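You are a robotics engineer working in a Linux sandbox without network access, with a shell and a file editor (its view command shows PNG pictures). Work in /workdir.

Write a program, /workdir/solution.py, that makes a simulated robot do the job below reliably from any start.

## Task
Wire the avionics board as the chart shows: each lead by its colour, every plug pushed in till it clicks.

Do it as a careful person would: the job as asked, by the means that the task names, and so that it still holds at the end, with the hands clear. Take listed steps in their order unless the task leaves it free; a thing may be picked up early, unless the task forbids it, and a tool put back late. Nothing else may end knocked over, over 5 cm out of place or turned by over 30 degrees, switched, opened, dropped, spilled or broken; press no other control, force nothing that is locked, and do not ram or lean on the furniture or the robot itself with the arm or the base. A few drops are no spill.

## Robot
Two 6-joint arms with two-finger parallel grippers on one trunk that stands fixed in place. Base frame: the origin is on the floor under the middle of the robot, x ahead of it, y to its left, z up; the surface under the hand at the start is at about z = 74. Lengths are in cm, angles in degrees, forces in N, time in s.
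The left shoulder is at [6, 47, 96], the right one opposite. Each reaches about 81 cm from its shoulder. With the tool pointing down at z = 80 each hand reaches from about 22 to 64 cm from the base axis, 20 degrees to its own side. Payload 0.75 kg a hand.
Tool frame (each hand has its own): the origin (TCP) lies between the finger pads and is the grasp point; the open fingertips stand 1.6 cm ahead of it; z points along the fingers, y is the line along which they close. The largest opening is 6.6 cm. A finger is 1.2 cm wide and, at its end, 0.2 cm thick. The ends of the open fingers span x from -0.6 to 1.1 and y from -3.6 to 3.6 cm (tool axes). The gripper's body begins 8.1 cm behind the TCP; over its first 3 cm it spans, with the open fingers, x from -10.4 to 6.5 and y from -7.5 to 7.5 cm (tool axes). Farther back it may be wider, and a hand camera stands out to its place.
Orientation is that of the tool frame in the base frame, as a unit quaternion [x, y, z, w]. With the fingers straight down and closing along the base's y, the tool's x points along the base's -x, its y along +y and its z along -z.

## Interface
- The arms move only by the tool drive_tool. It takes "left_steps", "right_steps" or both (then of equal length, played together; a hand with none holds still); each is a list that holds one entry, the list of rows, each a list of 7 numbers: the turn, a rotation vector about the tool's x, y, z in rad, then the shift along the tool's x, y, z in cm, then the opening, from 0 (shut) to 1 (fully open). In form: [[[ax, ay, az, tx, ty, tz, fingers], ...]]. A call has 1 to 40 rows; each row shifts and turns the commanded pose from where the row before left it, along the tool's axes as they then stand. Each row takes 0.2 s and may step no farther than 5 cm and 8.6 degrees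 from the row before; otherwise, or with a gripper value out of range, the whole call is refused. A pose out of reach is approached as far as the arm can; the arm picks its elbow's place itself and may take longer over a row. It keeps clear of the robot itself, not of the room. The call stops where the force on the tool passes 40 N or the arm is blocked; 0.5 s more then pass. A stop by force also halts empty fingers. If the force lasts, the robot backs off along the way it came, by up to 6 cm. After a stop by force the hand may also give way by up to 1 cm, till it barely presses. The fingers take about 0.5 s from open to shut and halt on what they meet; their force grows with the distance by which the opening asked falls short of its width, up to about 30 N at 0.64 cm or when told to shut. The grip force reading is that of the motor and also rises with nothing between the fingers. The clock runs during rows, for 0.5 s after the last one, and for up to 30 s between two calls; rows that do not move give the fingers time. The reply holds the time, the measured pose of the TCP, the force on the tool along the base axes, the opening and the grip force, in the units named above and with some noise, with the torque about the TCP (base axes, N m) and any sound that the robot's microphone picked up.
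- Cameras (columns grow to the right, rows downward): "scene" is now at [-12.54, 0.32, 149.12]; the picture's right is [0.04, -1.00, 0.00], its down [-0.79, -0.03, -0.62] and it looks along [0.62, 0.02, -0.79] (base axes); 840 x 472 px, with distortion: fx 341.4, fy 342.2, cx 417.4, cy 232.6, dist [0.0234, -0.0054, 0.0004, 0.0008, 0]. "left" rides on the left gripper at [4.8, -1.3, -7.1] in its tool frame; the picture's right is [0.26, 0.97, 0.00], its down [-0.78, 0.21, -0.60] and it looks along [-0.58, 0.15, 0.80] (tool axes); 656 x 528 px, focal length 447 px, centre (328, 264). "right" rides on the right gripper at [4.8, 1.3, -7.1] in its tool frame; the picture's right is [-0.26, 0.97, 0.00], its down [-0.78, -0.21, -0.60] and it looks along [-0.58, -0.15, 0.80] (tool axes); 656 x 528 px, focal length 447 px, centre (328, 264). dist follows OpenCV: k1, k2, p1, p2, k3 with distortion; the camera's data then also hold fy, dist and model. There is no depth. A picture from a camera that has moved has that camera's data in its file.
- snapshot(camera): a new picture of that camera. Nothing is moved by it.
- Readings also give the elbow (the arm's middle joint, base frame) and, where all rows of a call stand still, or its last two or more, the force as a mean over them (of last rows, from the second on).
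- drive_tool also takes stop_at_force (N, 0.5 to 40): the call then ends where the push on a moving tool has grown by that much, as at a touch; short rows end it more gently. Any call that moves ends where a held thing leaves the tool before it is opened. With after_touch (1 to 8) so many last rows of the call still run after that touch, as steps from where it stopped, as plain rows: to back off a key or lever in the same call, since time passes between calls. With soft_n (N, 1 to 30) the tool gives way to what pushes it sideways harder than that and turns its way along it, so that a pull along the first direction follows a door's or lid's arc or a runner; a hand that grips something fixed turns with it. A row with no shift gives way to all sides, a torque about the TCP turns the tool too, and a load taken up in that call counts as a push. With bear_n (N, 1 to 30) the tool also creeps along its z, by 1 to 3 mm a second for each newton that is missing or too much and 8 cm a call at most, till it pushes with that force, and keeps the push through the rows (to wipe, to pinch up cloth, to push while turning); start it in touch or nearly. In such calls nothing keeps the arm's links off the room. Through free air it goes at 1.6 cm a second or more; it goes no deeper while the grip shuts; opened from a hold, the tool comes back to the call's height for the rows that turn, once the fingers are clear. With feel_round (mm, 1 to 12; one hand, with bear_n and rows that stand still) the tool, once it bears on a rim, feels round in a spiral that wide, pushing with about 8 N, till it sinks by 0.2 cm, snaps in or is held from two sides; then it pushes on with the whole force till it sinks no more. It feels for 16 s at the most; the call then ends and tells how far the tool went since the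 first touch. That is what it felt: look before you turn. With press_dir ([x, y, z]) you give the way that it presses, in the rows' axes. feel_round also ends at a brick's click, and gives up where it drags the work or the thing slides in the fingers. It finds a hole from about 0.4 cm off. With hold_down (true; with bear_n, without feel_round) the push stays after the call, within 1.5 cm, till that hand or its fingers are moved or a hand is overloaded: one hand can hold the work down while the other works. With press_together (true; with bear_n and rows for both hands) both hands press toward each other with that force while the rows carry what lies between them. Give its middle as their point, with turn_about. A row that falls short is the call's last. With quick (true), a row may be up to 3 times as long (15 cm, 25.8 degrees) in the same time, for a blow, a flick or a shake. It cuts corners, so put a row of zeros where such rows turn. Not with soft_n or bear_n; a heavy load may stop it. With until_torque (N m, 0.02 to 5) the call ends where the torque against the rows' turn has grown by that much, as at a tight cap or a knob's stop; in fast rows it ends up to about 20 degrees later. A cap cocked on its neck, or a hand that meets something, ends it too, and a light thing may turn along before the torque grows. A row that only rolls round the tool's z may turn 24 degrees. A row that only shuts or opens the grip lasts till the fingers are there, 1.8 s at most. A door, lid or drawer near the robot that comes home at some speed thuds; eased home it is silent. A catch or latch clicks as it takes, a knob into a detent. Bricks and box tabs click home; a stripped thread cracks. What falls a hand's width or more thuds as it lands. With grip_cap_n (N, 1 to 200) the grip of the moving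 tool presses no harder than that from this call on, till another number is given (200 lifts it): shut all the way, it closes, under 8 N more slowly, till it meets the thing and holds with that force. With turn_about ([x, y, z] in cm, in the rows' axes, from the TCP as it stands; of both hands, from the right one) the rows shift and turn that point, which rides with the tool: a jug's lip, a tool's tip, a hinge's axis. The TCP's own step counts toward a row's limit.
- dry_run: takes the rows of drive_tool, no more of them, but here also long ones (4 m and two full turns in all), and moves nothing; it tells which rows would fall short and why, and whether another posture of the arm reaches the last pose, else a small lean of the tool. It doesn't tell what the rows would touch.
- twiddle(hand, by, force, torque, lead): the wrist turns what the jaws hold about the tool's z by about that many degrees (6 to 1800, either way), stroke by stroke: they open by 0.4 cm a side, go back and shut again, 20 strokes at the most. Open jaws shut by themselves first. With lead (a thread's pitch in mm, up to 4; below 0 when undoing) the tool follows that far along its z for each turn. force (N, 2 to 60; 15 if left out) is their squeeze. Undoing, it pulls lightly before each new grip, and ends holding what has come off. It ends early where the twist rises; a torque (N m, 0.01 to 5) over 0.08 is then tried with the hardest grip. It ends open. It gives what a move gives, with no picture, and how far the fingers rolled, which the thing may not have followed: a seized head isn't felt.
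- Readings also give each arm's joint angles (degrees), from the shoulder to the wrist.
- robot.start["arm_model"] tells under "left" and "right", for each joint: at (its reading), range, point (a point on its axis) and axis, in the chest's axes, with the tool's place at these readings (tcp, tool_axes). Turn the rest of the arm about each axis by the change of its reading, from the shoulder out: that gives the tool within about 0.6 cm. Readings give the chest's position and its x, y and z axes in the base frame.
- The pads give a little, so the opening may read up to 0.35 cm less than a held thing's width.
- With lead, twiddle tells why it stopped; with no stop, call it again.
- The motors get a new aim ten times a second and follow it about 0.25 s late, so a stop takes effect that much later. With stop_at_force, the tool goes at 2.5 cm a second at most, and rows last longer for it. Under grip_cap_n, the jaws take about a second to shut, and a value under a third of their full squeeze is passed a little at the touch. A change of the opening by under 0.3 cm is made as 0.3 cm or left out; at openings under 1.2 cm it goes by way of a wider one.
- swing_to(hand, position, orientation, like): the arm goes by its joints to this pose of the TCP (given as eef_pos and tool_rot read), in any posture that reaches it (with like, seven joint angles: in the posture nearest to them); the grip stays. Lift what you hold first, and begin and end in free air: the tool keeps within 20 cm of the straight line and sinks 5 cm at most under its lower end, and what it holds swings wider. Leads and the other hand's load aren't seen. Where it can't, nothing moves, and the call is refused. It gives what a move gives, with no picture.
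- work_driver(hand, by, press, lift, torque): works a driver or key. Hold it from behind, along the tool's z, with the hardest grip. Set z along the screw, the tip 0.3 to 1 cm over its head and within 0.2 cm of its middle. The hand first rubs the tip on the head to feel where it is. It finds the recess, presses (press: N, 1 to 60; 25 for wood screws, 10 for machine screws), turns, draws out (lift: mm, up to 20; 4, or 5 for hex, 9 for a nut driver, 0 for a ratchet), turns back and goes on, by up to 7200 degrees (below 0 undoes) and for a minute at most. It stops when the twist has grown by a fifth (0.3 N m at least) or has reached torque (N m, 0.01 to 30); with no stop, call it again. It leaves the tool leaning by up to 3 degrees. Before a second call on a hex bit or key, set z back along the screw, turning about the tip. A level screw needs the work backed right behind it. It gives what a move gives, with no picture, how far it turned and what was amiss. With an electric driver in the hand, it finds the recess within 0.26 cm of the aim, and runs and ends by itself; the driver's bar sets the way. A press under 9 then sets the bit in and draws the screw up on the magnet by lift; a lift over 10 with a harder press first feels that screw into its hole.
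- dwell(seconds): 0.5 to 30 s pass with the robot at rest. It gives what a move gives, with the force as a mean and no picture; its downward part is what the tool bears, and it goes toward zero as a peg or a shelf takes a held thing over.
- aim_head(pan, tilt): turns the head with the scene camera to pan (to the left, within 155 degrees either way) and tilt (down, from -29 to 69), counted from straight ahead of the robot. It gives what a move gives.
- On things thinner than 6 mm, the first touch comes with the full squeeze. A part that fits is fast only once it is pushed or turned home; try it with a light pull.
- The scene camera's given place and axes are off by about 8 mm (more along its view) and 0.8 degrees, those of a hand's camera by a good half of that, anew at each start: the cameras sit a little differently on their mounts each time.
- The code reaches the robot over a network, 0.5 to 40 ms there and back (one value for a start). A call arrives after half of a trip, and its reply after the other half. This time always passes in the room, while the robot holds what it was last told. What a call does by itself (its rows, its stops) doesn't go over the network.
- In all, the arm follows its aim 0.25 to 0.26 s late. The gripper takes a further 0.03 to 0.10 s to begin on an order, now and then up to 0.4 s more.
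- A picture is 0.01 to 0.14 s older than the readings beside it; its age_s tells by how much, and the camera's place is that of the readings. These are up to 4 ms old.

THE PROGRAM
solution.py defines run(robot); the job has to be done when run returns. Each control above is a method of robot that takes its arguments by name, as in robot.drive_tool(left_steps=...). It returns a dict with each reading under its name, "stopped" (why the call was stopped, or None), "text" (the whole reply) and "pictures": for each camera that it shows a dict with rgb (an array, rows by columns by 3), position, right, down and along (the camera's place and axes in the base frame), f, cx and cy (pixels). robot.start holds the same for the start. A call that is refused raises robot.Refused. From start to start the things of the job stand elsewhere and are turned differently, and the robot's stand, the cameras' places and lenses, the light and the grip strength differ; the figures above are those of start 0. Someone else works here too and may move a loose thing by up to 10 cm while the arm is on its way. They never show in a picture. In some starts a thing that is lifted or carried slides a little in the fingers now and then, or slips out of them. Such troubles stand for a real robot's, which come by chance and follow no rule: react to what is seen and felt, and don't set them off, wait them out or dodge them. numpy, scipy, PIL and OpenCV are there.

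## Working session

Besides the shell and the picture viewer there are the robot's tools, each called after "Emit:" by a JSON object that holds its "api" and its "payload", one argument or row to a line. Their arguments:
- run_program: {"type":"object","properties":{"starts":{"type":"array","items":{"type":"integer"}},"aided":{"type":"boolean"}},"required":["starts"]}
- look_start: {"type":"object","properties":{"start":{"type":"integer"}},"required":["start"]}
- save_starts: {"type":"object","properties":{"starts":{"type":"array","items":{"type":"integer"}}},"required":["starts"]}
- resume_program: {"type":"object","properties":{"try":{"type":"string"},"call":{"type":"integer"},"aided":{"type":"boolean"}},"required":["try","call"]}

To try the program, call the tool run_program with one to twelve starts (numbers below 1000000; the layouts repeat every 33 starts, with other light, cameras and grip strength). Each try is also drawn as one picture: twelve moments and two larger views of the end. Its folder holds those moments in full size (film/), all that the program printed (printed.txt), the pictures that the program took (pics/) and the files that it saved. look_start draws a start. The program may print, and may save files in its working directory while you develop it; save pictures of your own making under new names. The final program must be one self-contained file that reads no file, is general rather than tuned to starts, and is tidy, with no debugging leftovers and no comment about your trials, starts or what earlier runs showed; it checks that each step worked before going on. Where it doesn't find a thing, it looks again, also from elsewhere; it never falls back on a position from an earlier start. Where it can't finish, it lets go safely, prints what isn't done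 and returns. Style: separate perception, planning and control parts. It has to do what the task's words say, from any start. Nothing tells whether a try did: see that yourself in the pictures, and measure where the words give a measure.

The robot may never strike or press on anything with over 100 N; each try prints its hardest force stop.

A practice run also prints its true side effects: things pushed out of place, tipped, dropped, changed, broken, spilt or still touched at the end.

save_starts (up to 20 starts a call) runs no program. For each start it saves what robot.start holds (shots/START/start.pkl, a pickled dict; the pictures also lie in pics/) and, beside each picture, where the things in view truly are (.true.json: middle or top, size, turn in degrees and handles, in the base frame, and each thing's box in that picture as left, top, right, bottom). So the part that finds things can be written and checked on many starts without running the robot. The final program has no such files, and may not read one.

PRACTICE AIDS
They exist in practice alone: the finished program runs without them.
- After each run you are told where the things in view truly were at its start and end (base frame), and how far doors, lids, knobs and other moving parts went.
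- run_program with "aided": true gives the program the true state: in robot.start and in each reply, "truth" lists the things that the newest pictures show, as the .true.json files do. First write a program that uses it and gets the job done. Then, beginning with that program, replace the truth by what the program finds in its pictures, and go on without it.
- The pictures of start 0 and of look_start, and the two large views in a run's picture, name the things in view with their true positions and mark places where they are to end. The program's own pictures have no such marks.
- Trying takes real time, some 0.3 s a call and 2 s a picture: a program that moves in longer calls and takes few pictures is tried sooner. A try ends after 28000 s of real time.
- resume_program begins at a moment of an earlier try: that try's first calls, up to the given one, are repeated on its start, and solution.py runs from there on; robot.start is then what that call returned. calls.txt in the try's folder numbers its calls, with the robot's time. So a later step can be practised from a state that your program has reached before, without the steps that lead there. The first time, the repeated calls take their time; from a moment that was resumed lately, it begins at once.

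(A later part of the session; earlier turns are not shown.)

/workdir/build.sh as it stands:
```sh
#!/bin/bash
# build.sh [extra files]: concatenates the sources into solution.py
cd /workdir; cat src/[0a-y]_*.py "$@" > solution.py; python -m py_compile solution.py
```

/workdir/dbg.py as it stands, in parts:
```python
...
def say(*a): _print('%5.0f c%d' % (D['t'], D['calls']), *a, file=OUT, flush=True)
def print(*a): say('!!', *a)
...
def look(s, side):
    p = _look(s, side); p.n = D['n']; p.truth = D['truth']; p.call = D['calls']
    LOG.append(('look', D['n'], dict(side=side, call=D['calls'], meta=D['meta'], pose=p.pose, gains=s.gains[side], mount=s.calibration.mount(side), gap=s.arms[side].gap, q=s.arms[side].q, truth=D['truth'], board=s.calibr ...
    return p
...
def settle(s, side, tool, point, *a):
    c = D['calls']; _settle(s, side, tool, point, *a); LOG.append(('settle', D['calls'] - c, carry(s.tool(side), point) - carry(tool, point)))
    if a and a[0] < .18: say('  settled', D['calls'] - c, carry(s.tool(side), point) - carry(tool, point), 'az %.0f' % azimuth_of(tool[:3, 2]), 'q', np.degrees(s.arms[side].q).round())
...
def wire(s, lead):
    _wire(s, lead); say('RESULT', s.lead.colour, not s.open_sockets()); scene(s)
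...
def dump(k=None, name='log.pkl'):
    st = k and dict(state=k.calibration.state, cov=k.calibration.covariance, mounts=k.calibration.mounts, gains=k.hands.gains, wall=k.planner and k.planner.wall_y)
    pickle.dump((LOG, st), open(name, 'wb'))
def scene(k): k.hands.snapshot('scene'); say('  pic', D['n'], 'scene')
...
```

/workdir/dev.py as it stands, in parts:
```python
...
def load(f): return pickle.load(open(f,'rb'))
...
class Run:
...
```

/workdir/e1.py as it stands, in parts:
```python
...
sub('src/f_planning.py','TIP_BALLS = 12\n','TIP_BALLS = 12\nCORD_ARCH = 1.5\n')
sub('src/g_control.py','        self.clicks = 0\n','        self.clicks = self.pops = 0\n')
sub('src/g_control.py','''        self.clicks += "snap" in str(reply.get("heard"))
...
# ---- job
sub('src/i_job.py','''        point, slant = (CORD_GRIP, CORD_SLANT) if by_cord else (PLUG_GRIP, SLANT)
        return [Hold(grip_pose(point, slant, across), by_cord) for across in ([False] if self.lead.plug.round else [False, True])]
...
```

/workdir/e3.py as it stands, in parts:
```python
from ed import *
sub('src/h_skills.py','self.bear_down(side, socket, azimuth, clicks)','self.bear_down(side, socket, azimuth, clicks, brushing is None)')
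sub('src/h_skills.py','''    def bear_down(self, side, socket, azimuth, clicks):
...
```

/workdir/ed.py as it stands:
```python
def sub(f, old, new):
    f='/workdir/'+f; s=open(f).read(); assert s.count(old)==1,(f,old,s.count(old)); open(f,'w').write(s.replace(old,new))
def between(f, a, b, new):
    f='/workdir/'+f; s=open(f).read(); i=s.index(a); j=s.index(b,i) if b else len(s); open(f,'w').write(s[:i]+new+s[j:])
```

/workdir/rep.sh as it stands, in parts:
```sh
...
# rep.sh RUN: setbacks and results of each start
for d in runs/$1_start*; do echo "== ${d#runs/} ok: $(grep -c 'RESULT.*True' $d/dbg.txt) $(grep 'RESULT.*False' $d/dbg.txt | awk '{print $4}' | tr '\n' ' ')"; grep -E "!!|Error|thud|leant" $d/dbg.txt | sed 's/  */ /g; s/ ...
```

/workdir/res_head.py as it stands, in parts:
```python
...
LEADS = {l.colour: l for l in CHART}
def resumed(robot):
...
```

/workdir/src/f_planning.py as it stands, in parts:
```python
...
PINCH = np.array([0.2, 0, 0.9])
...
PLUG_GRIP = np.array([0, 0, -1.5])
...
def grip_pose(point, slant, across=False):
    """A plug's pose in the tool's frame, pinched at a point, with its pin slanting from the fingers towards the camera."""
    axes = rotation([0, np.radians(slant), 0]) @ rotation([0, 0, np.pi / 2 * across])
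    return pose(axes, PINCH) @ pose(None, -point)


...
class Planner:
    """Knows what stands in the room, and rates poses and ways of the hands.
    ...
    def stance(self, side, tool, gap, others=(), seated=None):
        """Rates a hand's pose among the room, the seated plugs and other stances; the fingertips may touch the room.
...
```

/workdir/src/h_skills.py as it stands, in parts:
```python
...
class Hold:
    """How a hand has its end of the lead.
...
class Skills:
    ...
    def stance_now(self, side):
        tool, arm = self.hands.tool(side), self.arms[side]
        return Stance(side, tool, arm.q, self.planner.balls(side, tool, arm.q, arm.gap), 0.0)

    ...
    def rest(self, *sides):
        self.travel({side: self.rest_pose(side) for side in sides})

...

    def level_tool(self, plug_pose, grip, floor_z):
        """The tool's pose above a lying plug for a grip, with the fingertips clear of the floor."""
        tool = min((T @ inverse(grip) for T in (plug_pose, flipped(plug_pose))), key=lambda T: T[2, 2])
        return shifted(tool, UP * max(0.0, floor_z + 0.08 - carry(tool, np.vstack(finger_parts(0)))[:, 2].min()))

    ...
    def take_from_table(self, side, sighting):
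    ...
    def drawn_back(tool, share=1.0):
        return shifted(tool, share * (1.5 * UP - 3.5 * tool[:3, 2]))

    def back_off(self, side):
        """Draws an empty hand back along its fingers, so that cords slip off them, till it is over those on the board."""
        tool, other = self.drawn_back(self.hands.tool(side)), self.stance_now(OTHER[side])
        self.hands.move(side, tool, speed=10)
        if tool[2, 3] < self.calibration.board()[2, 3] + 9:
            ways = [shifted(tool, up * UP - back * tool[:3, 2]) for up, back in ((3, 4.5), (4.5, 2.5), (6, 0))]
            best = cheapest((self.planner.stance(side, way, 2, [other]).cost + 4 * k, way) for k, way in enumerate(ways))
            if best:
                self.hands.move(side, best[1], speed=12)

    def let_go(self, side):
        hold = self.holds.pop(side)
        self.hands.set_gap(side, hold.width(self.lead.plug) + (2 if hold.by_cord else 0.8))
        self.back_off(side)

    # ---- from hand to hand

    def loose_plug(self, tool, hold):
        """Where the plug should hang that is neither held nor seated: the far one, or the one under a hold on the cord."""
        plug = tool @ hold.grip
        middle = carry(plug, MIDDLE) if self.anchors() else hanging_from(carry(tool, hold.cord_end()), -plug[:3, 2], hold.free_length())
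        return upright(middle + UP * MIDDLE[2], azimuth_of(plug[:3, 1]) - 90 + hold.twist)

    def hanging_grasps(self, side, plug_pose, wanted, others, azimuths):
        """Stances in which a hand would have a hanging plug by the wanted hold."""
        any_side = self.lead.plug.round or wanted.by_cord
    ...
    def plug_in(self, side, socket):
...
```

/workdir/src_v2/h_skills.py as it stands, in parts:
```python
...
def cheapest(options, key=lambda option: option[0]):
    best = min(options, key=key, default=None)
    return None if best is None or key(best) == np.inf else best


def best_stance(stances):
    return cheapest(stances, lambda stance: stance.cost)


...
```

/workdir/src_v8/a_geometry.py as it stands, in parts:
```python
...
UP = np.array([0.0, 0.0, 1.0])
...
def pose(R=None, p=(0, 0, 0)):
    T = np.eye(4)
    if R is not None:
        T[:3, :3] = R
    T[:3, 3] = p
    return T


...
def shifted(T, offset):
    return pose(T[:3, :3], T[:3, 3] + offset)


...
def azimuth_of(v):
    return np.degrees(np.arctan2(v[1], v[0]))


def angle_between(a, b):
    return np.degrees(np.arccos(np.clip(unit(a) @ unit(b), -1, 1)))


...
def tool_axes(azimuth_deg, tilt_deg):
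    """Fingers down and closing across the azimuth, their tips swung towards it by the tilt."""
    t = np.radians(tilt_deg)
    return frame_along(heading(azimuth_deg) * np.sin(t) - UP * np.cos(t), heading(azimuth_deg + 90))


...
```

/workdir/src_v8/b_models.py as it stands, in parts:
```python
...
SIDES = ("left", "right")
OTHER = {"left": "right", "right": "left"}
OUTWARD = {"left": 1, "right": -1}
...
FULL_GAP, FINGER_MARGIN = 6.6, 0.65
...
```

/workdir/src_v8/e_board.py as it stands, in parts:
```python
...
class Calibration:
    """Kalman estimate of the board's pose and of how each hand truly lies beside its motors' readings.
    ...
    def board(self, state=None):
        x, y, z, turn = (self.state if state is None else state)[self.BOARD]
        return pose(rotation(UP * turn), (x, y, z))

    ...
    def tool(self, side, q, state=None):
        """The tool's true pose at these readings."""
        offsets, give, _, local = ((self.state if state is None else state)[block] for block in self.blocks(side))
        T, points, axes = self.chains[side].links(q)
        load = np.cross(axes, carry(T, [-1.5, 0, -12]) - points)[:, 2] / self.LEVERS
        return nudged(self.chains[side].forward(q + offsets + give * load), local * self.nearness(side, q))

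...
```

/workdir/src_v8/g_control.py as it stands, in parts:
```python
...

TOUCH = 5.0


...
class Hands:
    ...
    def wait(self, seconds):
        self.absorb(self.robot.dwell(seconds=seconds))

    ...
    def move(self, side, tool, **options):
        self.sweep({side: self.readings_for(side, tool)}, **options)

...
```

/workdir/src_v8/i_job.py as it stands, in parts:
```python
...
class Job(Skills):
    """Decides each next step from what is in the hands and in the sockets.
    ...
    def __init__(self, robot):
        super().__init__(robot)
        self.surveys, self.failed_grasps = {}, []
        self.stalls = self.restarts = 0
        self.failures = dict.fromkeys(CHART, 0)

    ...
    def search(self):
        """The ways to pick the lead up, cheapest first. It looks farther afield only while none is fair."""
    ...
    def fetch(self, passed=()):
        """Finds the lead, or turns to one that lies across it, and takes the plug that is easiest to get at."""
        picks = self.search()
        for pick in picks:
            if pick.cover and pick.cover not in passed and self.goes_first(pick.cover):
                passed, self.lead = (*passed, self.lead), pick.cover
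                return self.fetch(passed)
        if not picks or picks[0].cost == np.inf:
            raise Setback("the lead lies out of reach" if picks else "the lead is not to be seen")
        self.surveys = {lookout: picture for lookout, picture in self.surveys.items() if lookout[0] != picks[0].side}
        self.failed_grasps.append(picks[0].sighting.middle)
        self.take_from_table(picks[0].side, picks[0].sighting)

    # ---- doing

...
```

Emit:
{"api": "resume_program", "payload": {
  "try": "025_start37",
  "call": 302
}}

```text
start 37: the program ran to its end; ended at 462 s after 11 calls; force stops 0; side effects: av blue lead a is still touched; av black lead is still touched; av black lead a does not stay where it was left; picture: runs/027_start37/film.png
truly, at the start (base frame, cm): yellow lead middle [46.6, 26.0, 74.3]; yellow plug middle [32.8, 24.4, 74.6], turned -89.0 degrees; yellow plug middle [60.5, 26.5, 74.6], turned -88.0 degrees; green lead middle [46.1, -29.5, 74.3]; green plug middle [32.2, -29.2, 74.6], turned -89.0 degrees; green plug middle [60.1, -28.6, 74.6], turned -89.0 degrees; orange lead middle [35.9, 38.4, 74.3]; orange plug middle [22.0, 37.7, 74.6], turned -90.0 degrees; orange plug middle [49.9, 37.9, 74.6], turned -90.0 degrees; blue lead middle [38.4, -39.1, 74.3]; blue plug middle [24.4, -38.6, 74.6], turned -90.0 degrees; blue plug middle [52.3, -38.5, 74.6], turned -90.0 degrees; white lead middle [34.2, 22.1, 74.3]; white plug middle [47.9, 22.4, 74.5], turned -86.0 degrees; red lead middle [43.4, -46.9, 74.3]; red plug middle [30.4, -42.4, 74.6], turned -107.0 degrees
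truly, at the end (base frame, cm): yellow lead middle [46.2, 4.8, 83.0]; yellow plug middle [40.3, 0.8, 78.3], turned 121.0 degrees; green lead middle [46.5, -5.1, 81.3]; green plug middle [45.3, -9.0, 78.3], turned -80.0 degrees; green plug middle [40.3, -2.4, 78.2], turned -34.0 degrees; orange lead middle [42.9, -5.3, 79.6]; orange plug middle [40.3, -5.6, 78.3], turned 179.0 degrees; orange plug middle [45.3, 1.0, 78.3], turned 132.0 degrees; blue lead middle [38.8, -12.5, 89.1]; blue plug middle [34.1, -19.1, 88.3], turned -11.0 degrees; blue plug middle [40.3, -8.8, 78.3], turned 15.0 degrees; white lead middle [34.2, 22.2, 74.3]; white plug middle [20.6, 20.7, 74.5], turned -86.0 degrees; red lead middle [43.4, -46.9, 74.3]; red plug middle [30.4, -42.4, 74.6], turned -107.0 degrees; red plug middle [56.7, -50.3, 74.6], turned -107.0 degrees
```

```bash
cd /workdir; cat runs/027_start37/dbg.txt | cut -c1-150; ls runs/027_start37/pics | grep png | tr '\n' ' '; python - <<'E'
import cv2,glob,numpy as np,os
fs=sorted(glob.glob('runs/027_start37/pics/*.png'),key=lambda f:int(os.path.basename(f).split('_')[0]))[-6:]
ims=[cv2.resize(cv2.imread(f)[60:324,256:584],(656,528),interpolation=cv2.INTER_CUBIC) if 'scene' in f else cv2.imread(f)[::-1,::-1] for f in fs]
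cv2.imwrite('v/m.png',cv2.resize(np.vstack([np.hstack(ims[:3]),np.hstack(ims[3:])]),None,fx=.7,fy=.7,interpolation=cv2.INTER_AREA))
E
```

```text
  457 c2 first [37.15 -7.44 83.13] [ 3.1 -5.4 -3.2] pic 1
  458 c4 second [34.85 -4.42 86.48] [  6.6 -12.3 -12. ] pic 2
  460 c6 down [36.53 -8.34 86.32] [-1.5  4.8  2.2] pic 3
  460 c8 up [36.9  -7.48 86.89] [-0.2 -1.1 -2.9] pic 4
  462 c10 up [37.48 -6.46 87.54] [  3.7  -1.7 -13.5] pic 5
  462 c11   pic 6 scene
345_left.png 347_left.png 349_left.png 351_left.png 353_left.png 354_scene.png 
```

View /workdir/v/m.png

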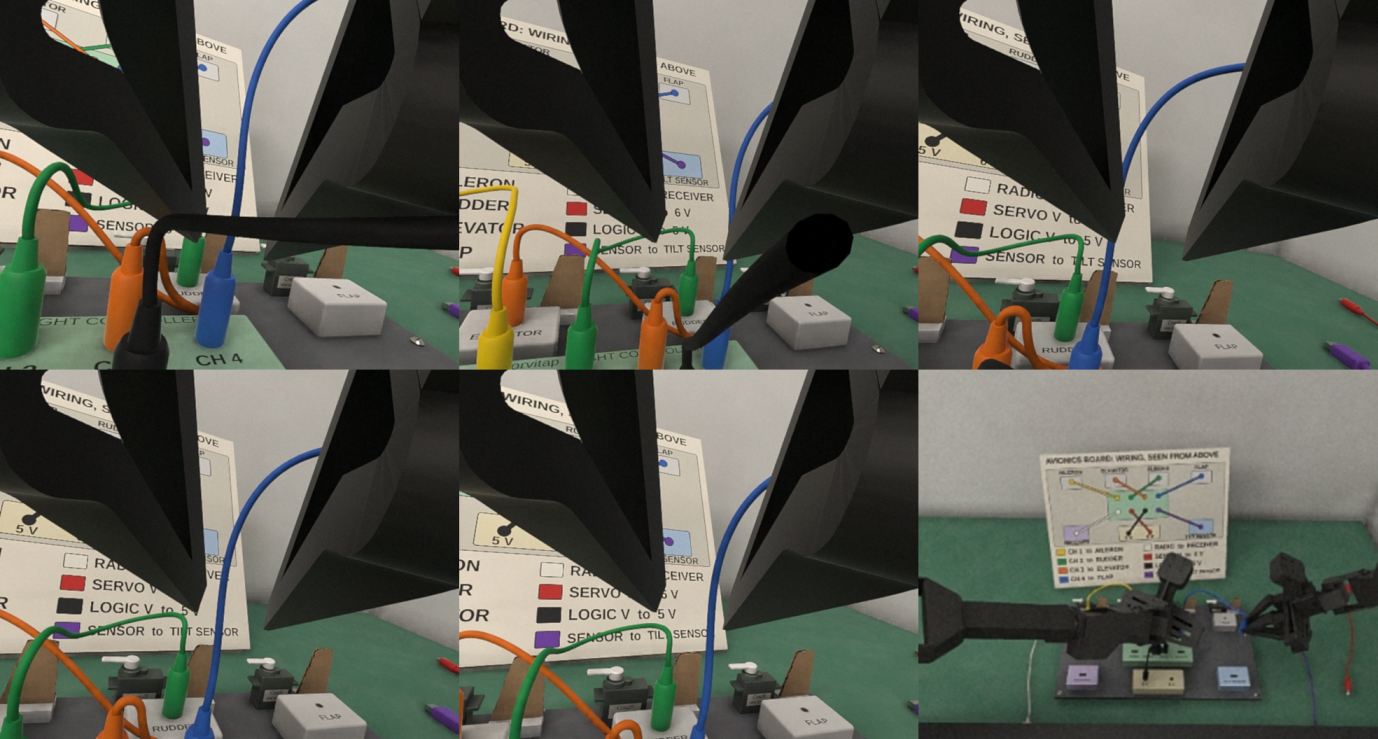

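```bash
cd /workdir && cat > r1.py <<'E'
def run(robot):
    k = resumed(robot); H = k.hands; s = 'left'
    def st(tag): say(tag, H.tool(s)[:3, 3], 'tilt %.0f' % angle_between(H.tool(s)[:3, 2], -UP), k.arms[s].wrench[:3], 'pic', H.look(s).n)
    try:
        k.lead = LEADS['blue']; k.holds = {'right': Hold(grip_pose(PLUG_GRIP, 50))}; k.arms[s].opening = 2.05 / FULL_GAP
        start = H.tool(s); tool = k.drawn_back(start)
        H.move(s, tool, speed=10)
        H.move(s, shifted(tool, 3 * UP - 4.5 * tool[:3, 2]), speed=12); say(k.arms[s].wrench[:3])
        H.settle(s, shifted(tool, UP), PINCH, 0.5, 2); st('down')
        other = k.stance_now('right'); az = azimuth_of(tool[:3, 2])
        for t in (70, 80, 90): say(t, [[round(k.planner.stance(s, pose(tool_axes(az + d, t), tool[:3, 3] + up * UP), 2, [other]).cost, 1) for up in (3, 6, 12)] for d in (0, -20, -40)])
        for up in (3.5, 7, 10, 13):
            H.move(s, pose(tool_axes(az - 20, 80), tool[:3, 3] + up * UP), speed=12); st('up')
            if np.linalg.norm(k.arms[s].wrench[:3]) > 12: break
        scene(k)
    except Exception: say(traceback.format_exc())
    finally: dump(k)
E
./build.sh dbg.py res_head.py r1.py
cat > lastpics.py <<'E'
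import cv2,glob,numpy as np,os,sys
n=int(sys.argv[2]); c=int(sys.argv[3]); sc=float(sys.argv[4])
fs=sorted(glob.glob(f'runs/{sys.argv[1]}/pics/*.png'),key=lambda f:int(os.path.basename(f).split('_')[0]))[-n:]
ims=[cv2.resize(cv2.imread(f)[60:324,256:584],(656,528),interpolation=cv2.INTER_CUBIC) if 'scene' in f else cv2.imread(f)[::-1,::-1] for f in fs]
ims+=[ims[0]*0]*(-len(ims)%c)
cv2.imwrite('v/m.png',cv2.resize(np.vstack([np.hstack(ims[i:i+c]) for i in range(0,len(ims),c)]),None,fx=sc,fy=sc,interpolation=cv2.INTER_AREA))
E
```

```text
(no output)
```

Emit:
{"api": "resume_program", "payload": {
  "try": "025_start37",
  "call": 302
}}

```text
start 37: the program ran to its end; ended at 466 s after 14 calls; force stops 0; side effects: av blue lead a is still touched; picture: runs/028_start37/film.png
truly, at the start (base frame, cm): yellow lead middle [46.6, 26.0, 74.3]; yellow plug middle [32.8, 24.4, 74.6], turned -89.0 degrees; yellow plug middle [60.5, 26.5, 74.6], turned -88.0 degrees; green lead middle [46.1, -29.5, 74.3]; green plug middle [32.2, -29.2, 74.6], turned -89.0 degrees; green plug middle [60.1, -28.6, 74.6], turned -89.0 degrees; orange lead middle [35.9, 38.4, 74.3]; orange plug middle [22.0, 37.7, 74.6], turned -90.0 degrees; orange plug middle [49.9, 37.9, 74.6], turned -90.0 degrees; blue lead middle [38.4, -39.1, 74.3]; blue plug middle [24.4, -38.6, 74.6], turned -90.0 degrees; blue plug middle [52.3, -38.5, 74.6], turned -90.0 degrees; white lead middle [34.2, 22.1, 74.3]; white plug middle [47.9, 22.4, 74.5], turned -86.0 degrees; red lead middle [43.4, -46.9, 74.3]; red plug middle [30.4, -42.4, 74.6], turned -107.0 degrees
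truly, at the end (base frame, cm): yellow lead middle [46.2, 4.8, 83.0]; yellow plug middle [40.3, 0.8, 78.3], turned 121.0 degrees; green lead middle [46.5, -5.1, 81.3]; green plug middle [45.3, -9.0, 78.3], turned -80.0 degrees; green plug middle [40.3, -2.4, 78.2], turned -34.0 degrees; orange lead middle [42.9, -5.3, 79.6]; orange plug middle [40.3, -5.6, 78.3], turned 179.0 degrees; orange plug middle [45.3, 1.0, 78.3], turned 132.0 degrees; blue lead middle [38.8, -12.5, 89.1]; blue plug middle [34.1, -19.1, 88.2], turned -11.0 degrees; blue plug middle [40.3, -8.8, 78.3], turned 15.0 degrees; white lead middle [34.2, 22.2, 74.3]; white plug middle [20.6, 20.7, 74.5], turned -86.0 degrees; red lead middle [43.4, -46.9, 74.3]; red plug middle [30.4, -42.4, 74.6], turned -107.0 degrees; black lead middle [30.0, -4.9, 84.4]
```

```bash
cd /workdir; cat runs/028_start37/dbg.txt | cut -c1-170; python lastpics.py 028_start37 6 3 0.6
```

```text
  458 c2 [  7.1 -11.6 -12.1]
  460 c5 down [36.82 -7.68 84.58] tilt 51 [-1.   3.6  1. ] pic 1
  460 c5 70 [[np.float64(0.0), np.float64(0.0), np.float64(0.0)], [np.float64(12.6), np.float64(8.1), np.float64(4.7)], [np.float64(20.8), np.float64(13.2), np.float64(6.
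  460 c5 80 [[np.float64(0.7), np.float64(0.3), np.float64(0.0)], [np.float64(54.9), np.float64(30.2), np.float64(14.0)], [inf, np.float64(54.3), np.float64(23.0)]]
  460 c5 90 [[np.float64(inf), np.float64(3.5), np.float64(0.9)], [inf, inf, np.float64(41.8)], [inf, inf, inf]]
  462 c7 up [37.19 -7.41 86.79] tilt 80 [ 2.6 -4.6 -2.7] pic 2
  463 c9 up [36.84 -7.35 90.19] tilt 80 [ 1.1 -4.4 -3.4] pic 3
  464 c11 up [37.07 -7.22 92.99] tilt 80 [-1.1  0.4 -3.2] pic 4
  465 c13 up [37.08 -7.24 96.22] tilt 80 [ 0.2 -0.3 -2.5] pic 5
  465 c14   pic 6 scene
```

View /workdir/v/m.png

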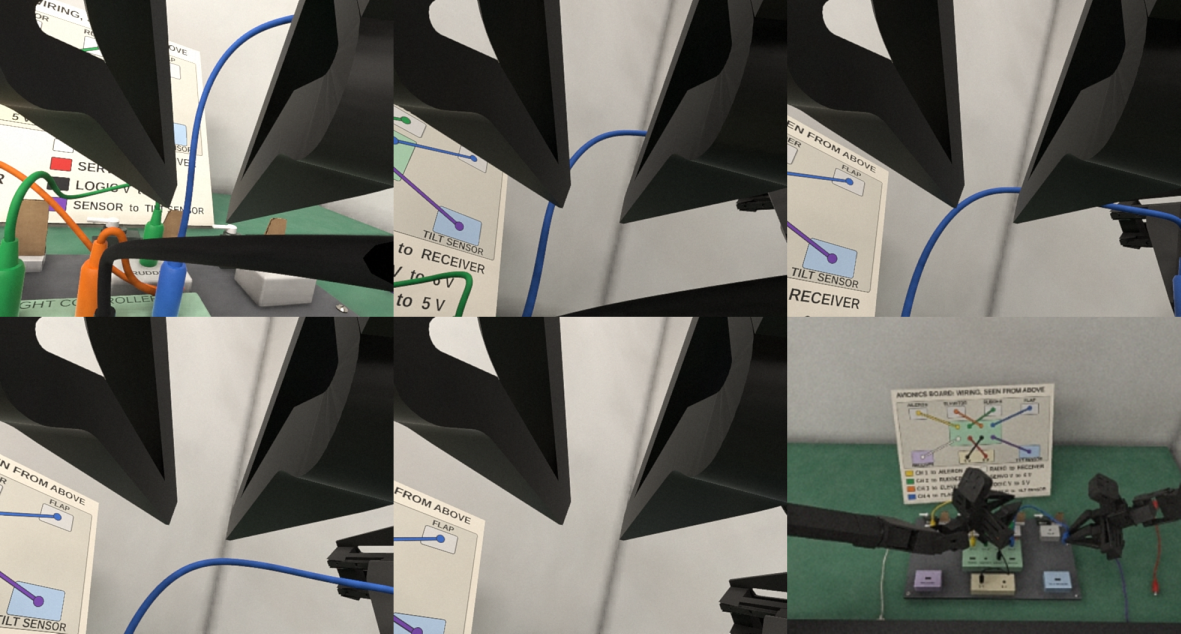

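```bash
cd /workdir && python - <<'E'
from ed import *
f='src/h_skills.py'
sub(f,'''            if best:
                self.hands.move(side, best[1], speed=12)

    def let_go''','''            if best:
                self.hands.move(side, best[1], speed=12)
            if np.linalg.norm(self.arms[side].wrench[:3]) > SNAG and tool[2, 0] < -0.5:
                self.unhook(side, tool)

    def unhook(self, side, low):
        """Frees a camera that has caught under a cord: goes down again and rises with the hand level, so that the cord slides off."""
        other, options = self.stance_now(OTHER[side]), []
        for turn, tilt in product((0, -20, 20), (80, 70)):
            way = [pose(tool_axes(azimuth_of(low[:3, 2]) + turn, tilt), low[:3, 3] + up * UP) for up in (3.5, 12)]
            options.append((sum(self.planner.stance(side, tool, 2, [other]).cost for tool in way) + 0.1 * abs(turn) - tilt, way))
        best = cheapest(options)
        if best:
            self.hands.settle(side, shifted(low, UP), PINCH, 0.5, 2)
            for tool in best[1]:
                self.hands.move(side, tool, speed=10)

    def let_go''')
sub('src/g_control.py',"TOUCH = 5.0\n","TOUCH, SNAG = 5.0, 13.0\n")
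E
cat > r1.py <<'E'
def run(robot):
    k = resumed(robot); H = k.hands; s = 'left'
    try:
        k.lead = LEADS['blue']; k.holds = {'right': Hold(shifted(grip_pose(PLUG_GRIP, 50), [-.2, 0, .33]))}; k.arms[s].opening = 2.05 / FULL_GAP
        k.back_off(s); say(H.tool(s)[:3, 3], k.arms[s].wrench[:3]); k.rest(s); k.plug_in('right', 'FLAP'); scene(k)
    except Exception: say(traceback.format_exc())
    finally: dump(k)
E
./build.sh dbg.py res_head.py r1.py; sed -n '/def between/,/^    def /p' src/a_geometry.py
```

```text
    def between(self, start, end, shares, lift=0.0):
        """Joint angles on the way: the wrist's joints turn evenly and the tool goes straight, or in an arch."""
        a, b = self.forward(start)[:3, 3], self.forward(end)[:3, 3]
        path, bend = [], np.zeros(6)
        for share in shares:
            q = start + share * (end - start)
            for _ in range(3):
                T, J = self.jacobian(q + bend)
                J, miss = J[:3, :3], a + share * (b - a) + lift * np.sin(np.pi * share) ** 0.7 * UP - T[:3, 3]
                bend[:3] += np.clip(np.linalg.solve(J.T @ J + 2 * np.eye(3), J.T @ miss), -0.2, 0.2)
            path.append(q + bend)
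        return path

    def solve(self, goal, q):
```

Emit:
{"api": "resume_program", "payload": {
  "try": "025_start37",
  "call": 302
}}

```text
start 37: the program ran to its end; ended at 489 s after 24 calls; force stops 0; side effects: none; picture: runs/029_start37/film.png
truly, at the start (base frame, cm): yellow lead middle [46.6, 26.0, 74.3]; yellow plug middle [32.8, 24.4, 74.6], turned -89.0 degrees; yellow plug middle [60.5, 26.5, 74.6], turned -88.0 degrees; green lead middle [46.1, -29.5, 74.3]; green plug middle [32.2, -29.2, 74.6], turned -89.0 degrees; green plug middle [60.1, -28.6, 74.6], turned -89.0 degrees; orange lead middle [35.9, 38.4, 74.3]; orange plug middle [22.0, 37.7, 74.6], turned -90.0 degrees; orange plug middle [49.9, 37.9, 74.6], turned -90.0 degrees; blue lead middle [38.4, -39.1, 74.3]; blue plug middle [24.4, -38.6, 74.6], turned -90.0 degrees; blue plug middle [52.3, -38.5, 74.6], turned -90.0 degrees; white lead middle [34.2, 22.1, 74.3]; white plug middle [47.9, 22.4, 74.5], turned -86.0 degrees; red lead middle [43.4, -46.9, 74.3]; red plug middle [30.4, -42.4, 74.6], turned -107.0 degrees
truly, at the end (base frame, cm): yellow lead middle [46.2, 4.8, 83.0]; yellow plug middle [45.3, 11.0, 78.3], turned -100.0 degrees; yellow plug middle [40.3, 0.8, 78.3], turned 121.0 degrees; green lead middle [46.5, -5.1, 81.3]; green plug middle [45.3, -9.0, 78.3], turned -80.0 degrees; green plug middle [40.3, -2.4, 78.2], turned -34.0 degrees; orange lead middle [42.9, -5.3, 79.6]; orange plug middle [40.3, -5.6, 78.3], turned 179.0 degrees; orange plug middle [45.3, 1.0, 78.3], turned 132.0 degrees; blue lead middle [46.2, -13.9, 81.9]; blue plug middle [45.3, -19.0, 78.3], turned -120.0 degrees; blue plug middle [40.3, -8.8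, 78.3], turned 15.0 degrees; white lead middle [34.2, 22.2, 74.3]; white plug middle [47.9, 22.5, 74.5], turned -87.0 degrees; red lead middle [43.4, -46.9, 74.3]; red plug middle [30.4, -42.4, 74.6], turned -107.0 degrees
```

```bash
cd /workdir && grep -E "pop|!!|snap|stopped" runs/029_start37/dbg.txt | cut -c1-100; for f in runs/01[3-9]_start*/dbg.txt runs/025*/dbg.txt; do awk -v f=$f '/[A-Z_]{5,} [a-z]+/{last=$0} /!!.*(left the tool|slipped)/{print f, "|", last, "|", $0}' $f | sed 's/runs\///; s/\/dbg.txt//; s/  */ /g; s/a move was stopped: stopped in//; s/; the comm.*//' | cut -c1-170; done; grep -c "RESULT" runs/01[3-9]_start*/dbg.txt runs/025*/dbg.txt | awk -F: '{s+=$2} END{print s, NR}'
```

```text
  482 c18 >> heard: snap
013_start19 | 60 c46 PASS_FREE_END blue right plug | 64 c47 !! blue lead:  row 9 (right hand): the held thing left the tool
013_start19 | 64 c47 RECOVER blue | 64 c47 !! blue lead: the lead has slipped from the right hand
013_start19 | 114 c80 PLUG_IN blue left CH4 | 155 c121 !! blue lead:  row 2 (left hand): the held thing left the tool
016_start1 | 792 c575 PLUG_IN purple right TILT SENSOR | 799 c576 !! purple lead: the lead has slipped from the right hand
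017_start0 | 702 c482 PLUG_IN purple right TILT SENSOR | 710 c487 !! purple lead: the lead has slipped from the right hand
018_start0 | 583 c400 PLUG_IN white right RADIO | 589 c401 !! white lead:  row 14 (right hand): the held thing left the tool
025_start39 | 730 c472 PLUG_IN red right SERVO V | 736 c474 !! red lead:  row 3 (right hand): the held thing left the tool
531 86
```

```bash
cd /workdir && python - <<'E'
from ed import *
f='src/h_skills.py'
sub(f,'''    def level_tool(self''','''    def shake_out(self, side):
        """Tips an empty hand forth and back over the mat, so that a lead that has caught on it slides off there."""
        place = np.array([42, self.calibration.board()[1, 3] + 32 * OUTWARD[side], self.planner.table_z + 17])
        self.arms[side].opening = 1.0
        for tilt in (88, -50):
            stance = best_stance(self.planner.stance(side, pose(tool_axes(-turn * OUTWARD[side], tilt), place), FULL_GAP) for turn in (0, 25, 50))
            if stance:
                self.travel({side: stance.tool}, speed=15)
        self.rest(side)

    def level_tool(self''')
f='src/i_job.py'
sub(f,"self.surveys, self.failed_grasps = {}, []\n","self.surveys, self.failed_grasps, self.lifted = {}, [], set()\n")
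sub(f,'''        picks = self.search()
        for pick in picks:''','''        if self.lead in self.lifted:
            self.lifted.remove(self.lead)
            self.surveys.clear()
            for side in SIDES:
                self.shake_out(side)
        picks = self.search()
        for pick in picks:''')
sub(f,'''        self.take_from_table(picks[0].side, picks[0].sighting)
''','''        self.take_from_table(picks[0].side, picks[0].sighting)
        self.lifted.add(self.lead)
''')
E
python mkres.py 025_start37 322 orange,green,yellow,blue && cat > r1.py <<'E'
def run(robot):
    k = resumed(robot); H = k.hands
    try:
        k.lead = LEADS['black']; k.lifted.add(k.lead); k.arms['left'].opening = k.arms['right'].opening = 2.05 / FULL_GAP
        _travel = k.travel
        def travel(*a, **kw):
            _travel(*a, **kw)
            if D['n'] < 6: scene(k); say({s: (H.tool(s)[:3, 3], H.tool(s)[:3, 2]) for s in SIDES})
        k.travel = travel
        k.wire(k.lead)
    except Exception: say(traceback.format_exc())
    finally: dump(k)
E
./build.sh dbg.py res_head.py r1.py; grep -E "^32[1-3] " runs/025_start37/calls.txt; cat > t75.py <<'E'
from dev import *
R=Run('025_start37')
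c=Calibration.__new__(Calibration)
d=load('shots/37/start.pkl')
class Rb: start=d
k=Job(Rb); k.calibration.state=R.st['state'].copy(); k.planner=Planner(k.calibration,R.st['wall'])
for y in (-4,-14):
    k.calibration.state[1]=y; k.planner.wall_y=y-59.5
    for side in SIDES:
        place=np.array([42,y+32*OUTWARD[side],91])
        print(y,side,[[round(float(k.planner.stance(side,pose(tool_axes(-turn*OUTWARD[side],tilt),place),FULL_GAP).cost),1) for turn in (0,25,50)] for tilt in (88,-50)])
E
python t75.py
```

```text
321 485.2 s drive_tool
322 485.2 s snapshot
323 486.0 s drive_tool
-4 left [[inf, inf, inf], [inf, inf, inf]]
-4 right [[inf, inf, inf], [11.7, inf, 13.4]]
-14 left [[3.3, inf, inf], [inf, inf, inf]]
-14 right [[inf, inf, 9.9], [7.7, inf, 11.4]]
```

```bash
cd /workdir && cat >> t75.py <<'E'
print()
for tilt in (85,-45):
  for x in (34,42,50):
    for aside in (18,26):
      out=[]
      for y in (-4,-14):
        k.calibration.state[1]=y; k.planner.wall_y=y-59.5
        for side in SIDES:
            place=np.array([x,y+aside*OUTWARD[side],91])
            out.append(' '.join('%3.0f'%k.planner.stance(side,pose(tool_axes(-turn*OUTWARD[side],tilt),place),FULL_GAP).cost for turn in (0,20,40,60)))
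      print(tilt,x,aside,' | '.join(out))
E
python t75.py | tail -12
```

```text
85 34 18   1  13 inf inf |   9 inf inf inf |   0   1  34 inf | inf inf inf inf
85 34 26   9 inf inf inf | inf inf inf inf |   0   8 inf inf | inf inf inf inf
85 42 18   1  16 inf inf |   6 inf inf  27 |   0   2 inf inf | inf inf inf  12
85 42 26   6 inf inf  27 | inf inf inf  14 |   0  10 inf inf | inf inf inf   5
85 50 18   0  21 inf   7 |   5 inf inf   4 |   0   3 inf  14 | inf inf  34   2
85 50 26   5 inf inf   4 |  29 inf inf   2 |   0  13 inf   8 | inf inf   9   1
-45 34 18   0  29 inf inf |   0   1   4  15 | inf inf inf inf |   0   0   0  14
-45 34 26   0   1   4  15 |   0   0   0  14 |   0 inf inf inf |   0   0   0  14
-45 42 18 inf inf inf inf | inf inf inf inf | inf inf inf inf | inf inf   6  14
-45 42 26 inf inf inf inf | inf inf   9  14 | inf inf inf inf | inf inf   1  14
-45 50 18 inf inf inf inf | inf inf inf inf | inf inf inf inf | inf inf inf inf
-45 50 26 inf inf inf inf | inf inf inf inf | inf inf inf inf | inf inf inf inf
```

```bash
cd /workdir && python - <<'E'
from ed import *
f='src/h_skills.py'
between(f,"        place = np.array([42, self.calibration.board()[1, 3] + 32","            if stance:\n                self.travel({side: stance.tool}, speed=15)",'''        self.arms[side].opening = 1.0
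        for x, tilt in ((50, 85), (34, -45)):
            place = (x, self.calibration.board()[1, 3] + 26 * OUTWARD[side], self.planner.table_z + 17)
            stance = best_stance(self.planner.stance(side, pose(tool_axes(-turn * OUTWARD[side], tilt), place), FULL_GAP) for turn in (0, 60))
''')
E
sed -n '/def shake_out/,/def level_tool/p' src/h_skills.py; ./build.sh dbg.py res_head.py r1.py
```

```text
    def shake_out(self, side):
        """Tips an empty hand forth and back over the mat, so that a lead that has caught on it slides off there."""
        self.arms[side].opening = 1.0
        for x, tilt in ((50, 85), (34, -45)):
            place = (x, self.calibration.board()[1, 3] + 26 * OUTWARD[side], self.planner.table_z + 17)
            stance = best_stance(self.planner.stance(side, pose(tool_axes(-turn * OUTWARD[side], tilt), place), FULL_GAP) for turn in (0, 60))
            if stance:
                self.travel({side: stance.tool}, speed=15)
        self.rest(side)

    def level_tool(self, plug_pose, grip, floor_z):
```

Emit:
{"api": "resume_program", "payload": {
  "try": "025_start37",
  "call": 322
}}

```text
start 37: the program ran to its end; ended at 848 s after 198 calls; force stops 1, the hardest at 40 N; side effects: av black lead is still touched; picture: runs/030_start37/film.png
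truly, at the start (base frame, cm): yellow lead middle [46.6, 26.0, 74.3]; yellow plug middle [32.8, 24.4, 74.6], turned -89.0 degrees; yellow plug middle [60.5, 26.5, 74.6], turned -88.0 degrees; green lead middle [46.1, -29.5, 74.3]; green plug middle [32.2, -29.2, 74.6], turned -89.0 degrees; green plug middle [60.1, -28.6, 74.6], turned -89.0 degrees; orange lead middle [35.9, 38.4, 74.3]; orange plug middle [22.0, 37.7, 74.6], turned -90.0 degrees; orange plug middle [49.9, 37.9, 74.6], turned -90.0 degrees; blue lead middle [38.4, -39.1, 74.3]; blue plug middle [24.4, -38.6, 74.6], turned -90.0 degrees; blue plug middle [52.3, -38.5, 74.6], turned -90.0 degrees; white lead middle [34.2, 22.1, 74.3]; white plug middle [47.9, 22.4, 74.5], turned -86.0 degrees; red lead middle [43.4, -46.9, 74.3]; red plug middle [30.4, -42.4, 74.6], turned -107.0 degrees
truly, at the end (base frame, cm): yellow lead middle [46.2, 4.8, 83.0]; yellow plug middle [45.3, 11.0, 78.3], turned -100.0 degrees; yellow plug middle [40.3, 0.8, 78.3], turned 121.0 degrees; green lead middle [46.5, -5.1, 81.3]; green plug middle [45.3, -9.0, 78.3], turned -80.0 degrees; green plug middle [40.3, -2.4, 78.2], turned -34.0 degrees; orange lead middle [42.9, -5.3, 79.6]; orange plug middle [40.3, -5.6, 78.3], turned 179.0 degrees; orange plug middle [45.3, 1.0, 78.3], turned 132.0 degrees; blue lead middle [46.2, -13.9, 81.9]; blue plug middle [45.3, -19.0, 78.3], turned -120.0 degrees; blue plug middle [40.3, -8.8, 78.3], turned 15.0 degrees; white lead middle [34.2, 22.2, 74.3]; white plug middle [47.9, 22.5, 74.5], turned -87.0 degrees; red lead middle [43.4, -46.9, 74.3]; red plug middle [30.4, -42.4, 74.6], turned -107.0 degrees
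```

```bash
cd /workdir; head -30 runs/030_start37/dbg.txt | cut -c1-230; python - <<'E'
import cv2,glob,numpy as np,os
fs=[f for f in sorted(glob.glob('runs/030_start37/pics/*.png'),key=lambda f:int(os.path.basename(f).split('_')[0])) if int(os.path.basename(f).split('_')[0])>330 and 'scene' in f][:4]
print(fs)
ims=[cv2.resize(cv2.imread(f)[60:360,100:520],None,fx=1.7,fy=1.7,interpolation=cv2.INTER_CUBIC) for f in fs]
cv2.imwrite('v/m.png',np.vstack([np.hstack(ims[:2]),np.hstack(ims[2:])]))
E
```

```text
  490 c2   pic 1 scene
  490 c2 {'left': (array([50.08, 22.17, 90.78]), array([ 0.5 , -0.86, -0.1 ])), 'right': (array([ 29.9 , -35.94, 100.22]), array([ 0.01,  0.02, -1.  ]))}
  496 c4   pic 2 scene
  496 c4 {'left': (array([34.04, 22.16, 90.97]), array([-0.7 ,  0.  , -0.72])), 'right': (array([ 29.84, -35.99, 100.2 ]), array([ 0.01,  0.02, -1.  ]))}
  498 c6   pic 3 scene
  498 c6 {'left': (array([ 29.92,  36.11, 100.28]), array([ 0.02, -0.01, -1.  ])), 'right': (array([ 29.82, -36.01, 100.2 ]), array([ 0.01,  0.02, -1.  ]))}
  503 c8   pic 4 scene
  503 c8 {'left': (array([ 29.88,  36.16, 100.18]), array([ 0.02, -0.01, -1.  ])), 'right': (array([ 49.8 , -29.83,  90.29]), array([ 0.49,  0.86, -0.11]))}
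  509 c10   pic 5 scene
  509 c10 {'left': (array([ 29.85,  36.2 , 100.16]), array([ 0.02, -0.01, -1.  ])), 'right': (array([ 34.15, -29.82,  90.97]), array([-0.7 ,  0.  , -0.72]))}
  511 c12   pic 6 scene
  511 c12 {'left': (array([ 29.84,  36.21, 100.16]), array([ 0.02, -0.01, -1.  ])), 'right': (array([ 29.96, -36.01, 100.21]), array([ 0.02,  0.  , -1.  ]))}
  513 c14   pic 7 lying ([37.7, 30.4], 72, 0.69, 0.0)
  576 c48 TAKE_FROM_TABLE black left
  581 c50   pic 25 NO black expected [37.71 30.45 74.54]
  581 c50 !! black lead: the plug isn't where it was
  581 c50 RECOVER black
  594 c58   pic 27 lying ([44.8, 32.9], -163, 0.68, 0.0)
  601 c62 TAKE_FROM_TABLE black left
  606 c64   pic 30 NO black expected [44.76 32.93 74.68]
  606 c64 !! black lead: the plug isn't where it was
  606 c64 RECOVER black
  619 c73   pic 32 lying ([37.9, 39.9], 48, 0.68, 0.0) ([35.5, 37.3], 47, 0.68, 0.0)
  633 c81   pic 36 lying ([34.1, 37.7], 30, 0.71, 0.0)
  678 c105 TAKE_FROM_TABLE black left
  683 c107   pic 49 NO black expected [35.52 37.28 74.58]
  683 c107 !! black lead: the plug isn't where it was
  683 c107 RECOVER black
  711 c124   pic 55 lying ([30.6, 37.8], 56, 0.72, 0.0)
  756 c148 TAKE_FROM_TABLE black left
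['runs/030_start37/pics/365_scene.png', 'runs/030_start37/pics/367_scene.png', 'runs/030_start37/pics/369_scene.png', 'runs/030_start37/pics/371_scene.png']
```

View /workdir/v/m.png

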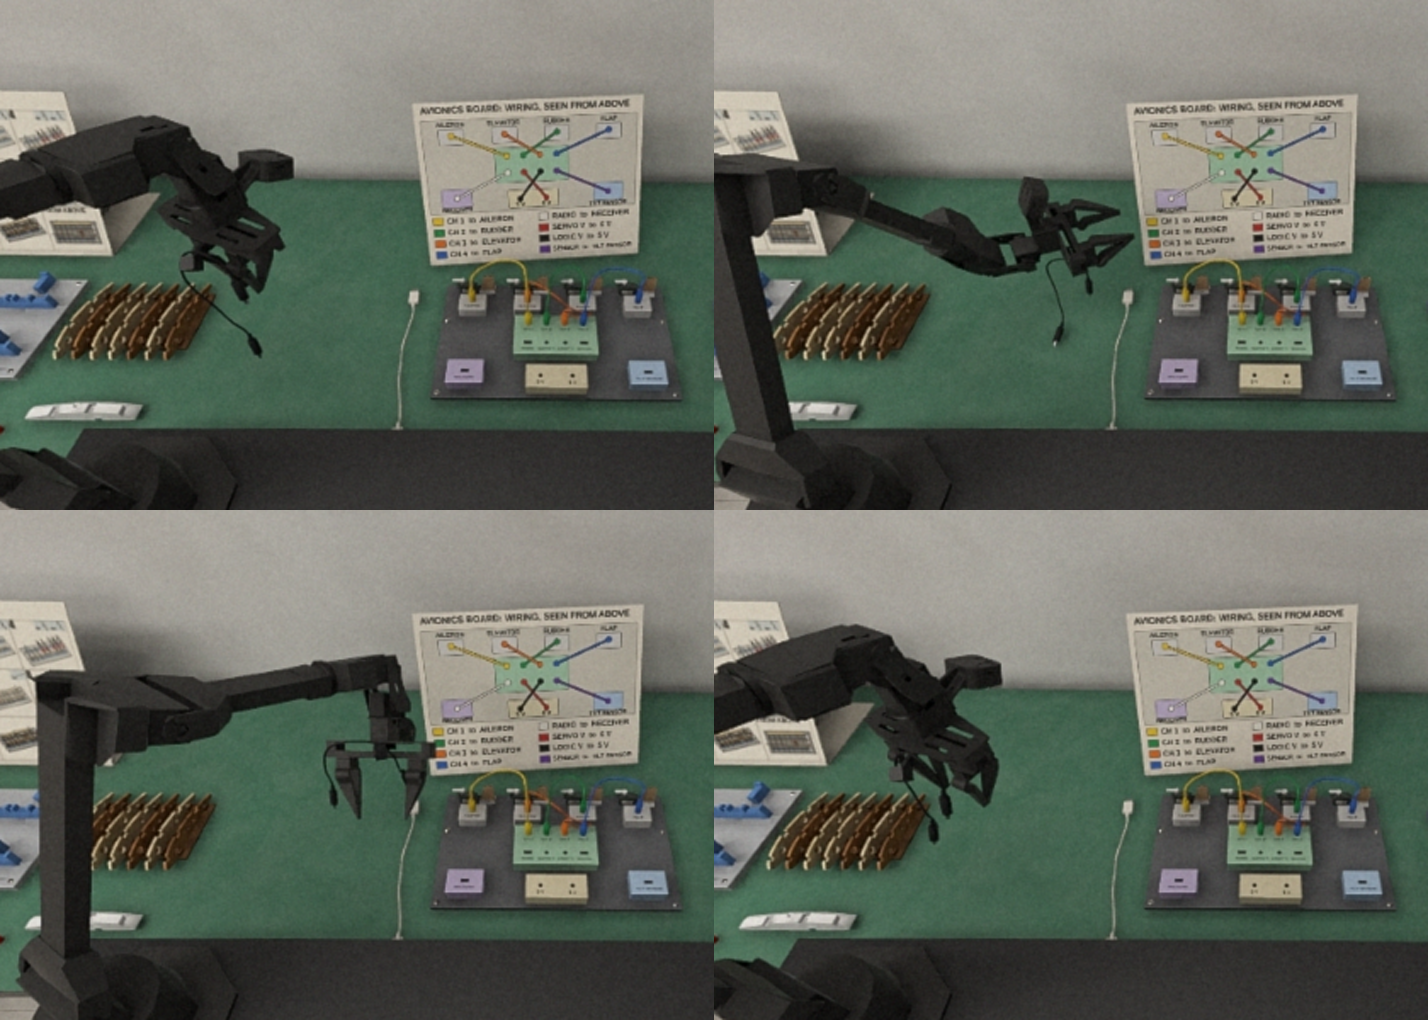

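```bash
cd /workdir && cat > r1.py <<'E'
def run(robot):
    k = resumed(robot); H = k.hands; s = 'left'
    try:
        k.lead = LEADS['black']; k.arms['left'].opening = 1.0; k.arms['right'].opening = 2.05 / FULL_GAP
        for place, az, tilt in (((50, 22, 91), -70, 85), ((50, 22, 97), -75, 125), ((50, 22, 91), -70, 85), ((48, 30, 83), -70, 85), ((50, 21, 83), -70, 85), ((50, 21, 95), -70, 85)):
            st = k.planner.stance(s, pose(tool_axes(az, tilt), place), FULL_GAP); say(place, az, tilt, st.cost, st.q is not None and np.degrees(st.q))
            if st.cost < np.inf or tilt > 100: H.move(s, st.tool, speed=12); H.wait(1); scene(k)
    except Exception: say(traceback.format_exc())
    finally: dump(k)
E
cat >> t75.py <<'E'
print()
k.calibration.state[1]=-4
for place, az, tilt in (((50, 22, 91), -70, 85), ((50, 22, 97), -75, 125),((50, 22, 97), -90, 120),((55, 22, 100), -90, 125),((50, 22, 97), 0, 125),((50, 22, 97), 20, 125), ((48, 30, 83), -70, 85), ((50, 21, 83), -70, 85),((48, 30, 83), -90, 85),((48, 24, 83), 10, 85),((56, 24, 83), 10, 85)):
    st = k.planner.stance('left', pose(tool_axes(az, tilt), place), FULL_GAP); print(place, az, tilt, round(float(st.cost),1), st.q is not None and np.degrees(st.q).round())
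E
python t75.py | tail -11
```

```text
(50, 22, 91) -70 85 0.5 [  10.   33.  114.  113.   70. -150.]
(50, 22, 97) -75 125 3.0 [  13.   48.  103.  130.  108. -153.]
(50, 22, 97) -90 120 0.2 [  10.   49.   94.  116.  108. -142.]
(55, 22, 100) -90 125 0.6 [  10.   54.   79.  123.  107. -131.]
(50, 22, 97) 0 125 17.0 [  42.   45.  112. -145.  107.  164.]
(50, 22, 97) 20 125 1.8 [  47.   49.  100. -127.  109.  150.]
(48, 30, 83) -70 85 6.7 [  -3.   45.  116.  105.   80. -161.]
(50, 21, 83) -70 85 4.6 [  11.   47.  110.  117.   73. -159.]
(48, 30, 83) -90 85 0.4 [  -4.   50.   99.   84.   88. -150.]
(48, 24, 83) 10 85 11.5 [  50.   44.  117. -118.   76.  164.]
(56, 24, 83) 10 85 14.0 [  41.   49.  104. -124.   68.  157.]
```

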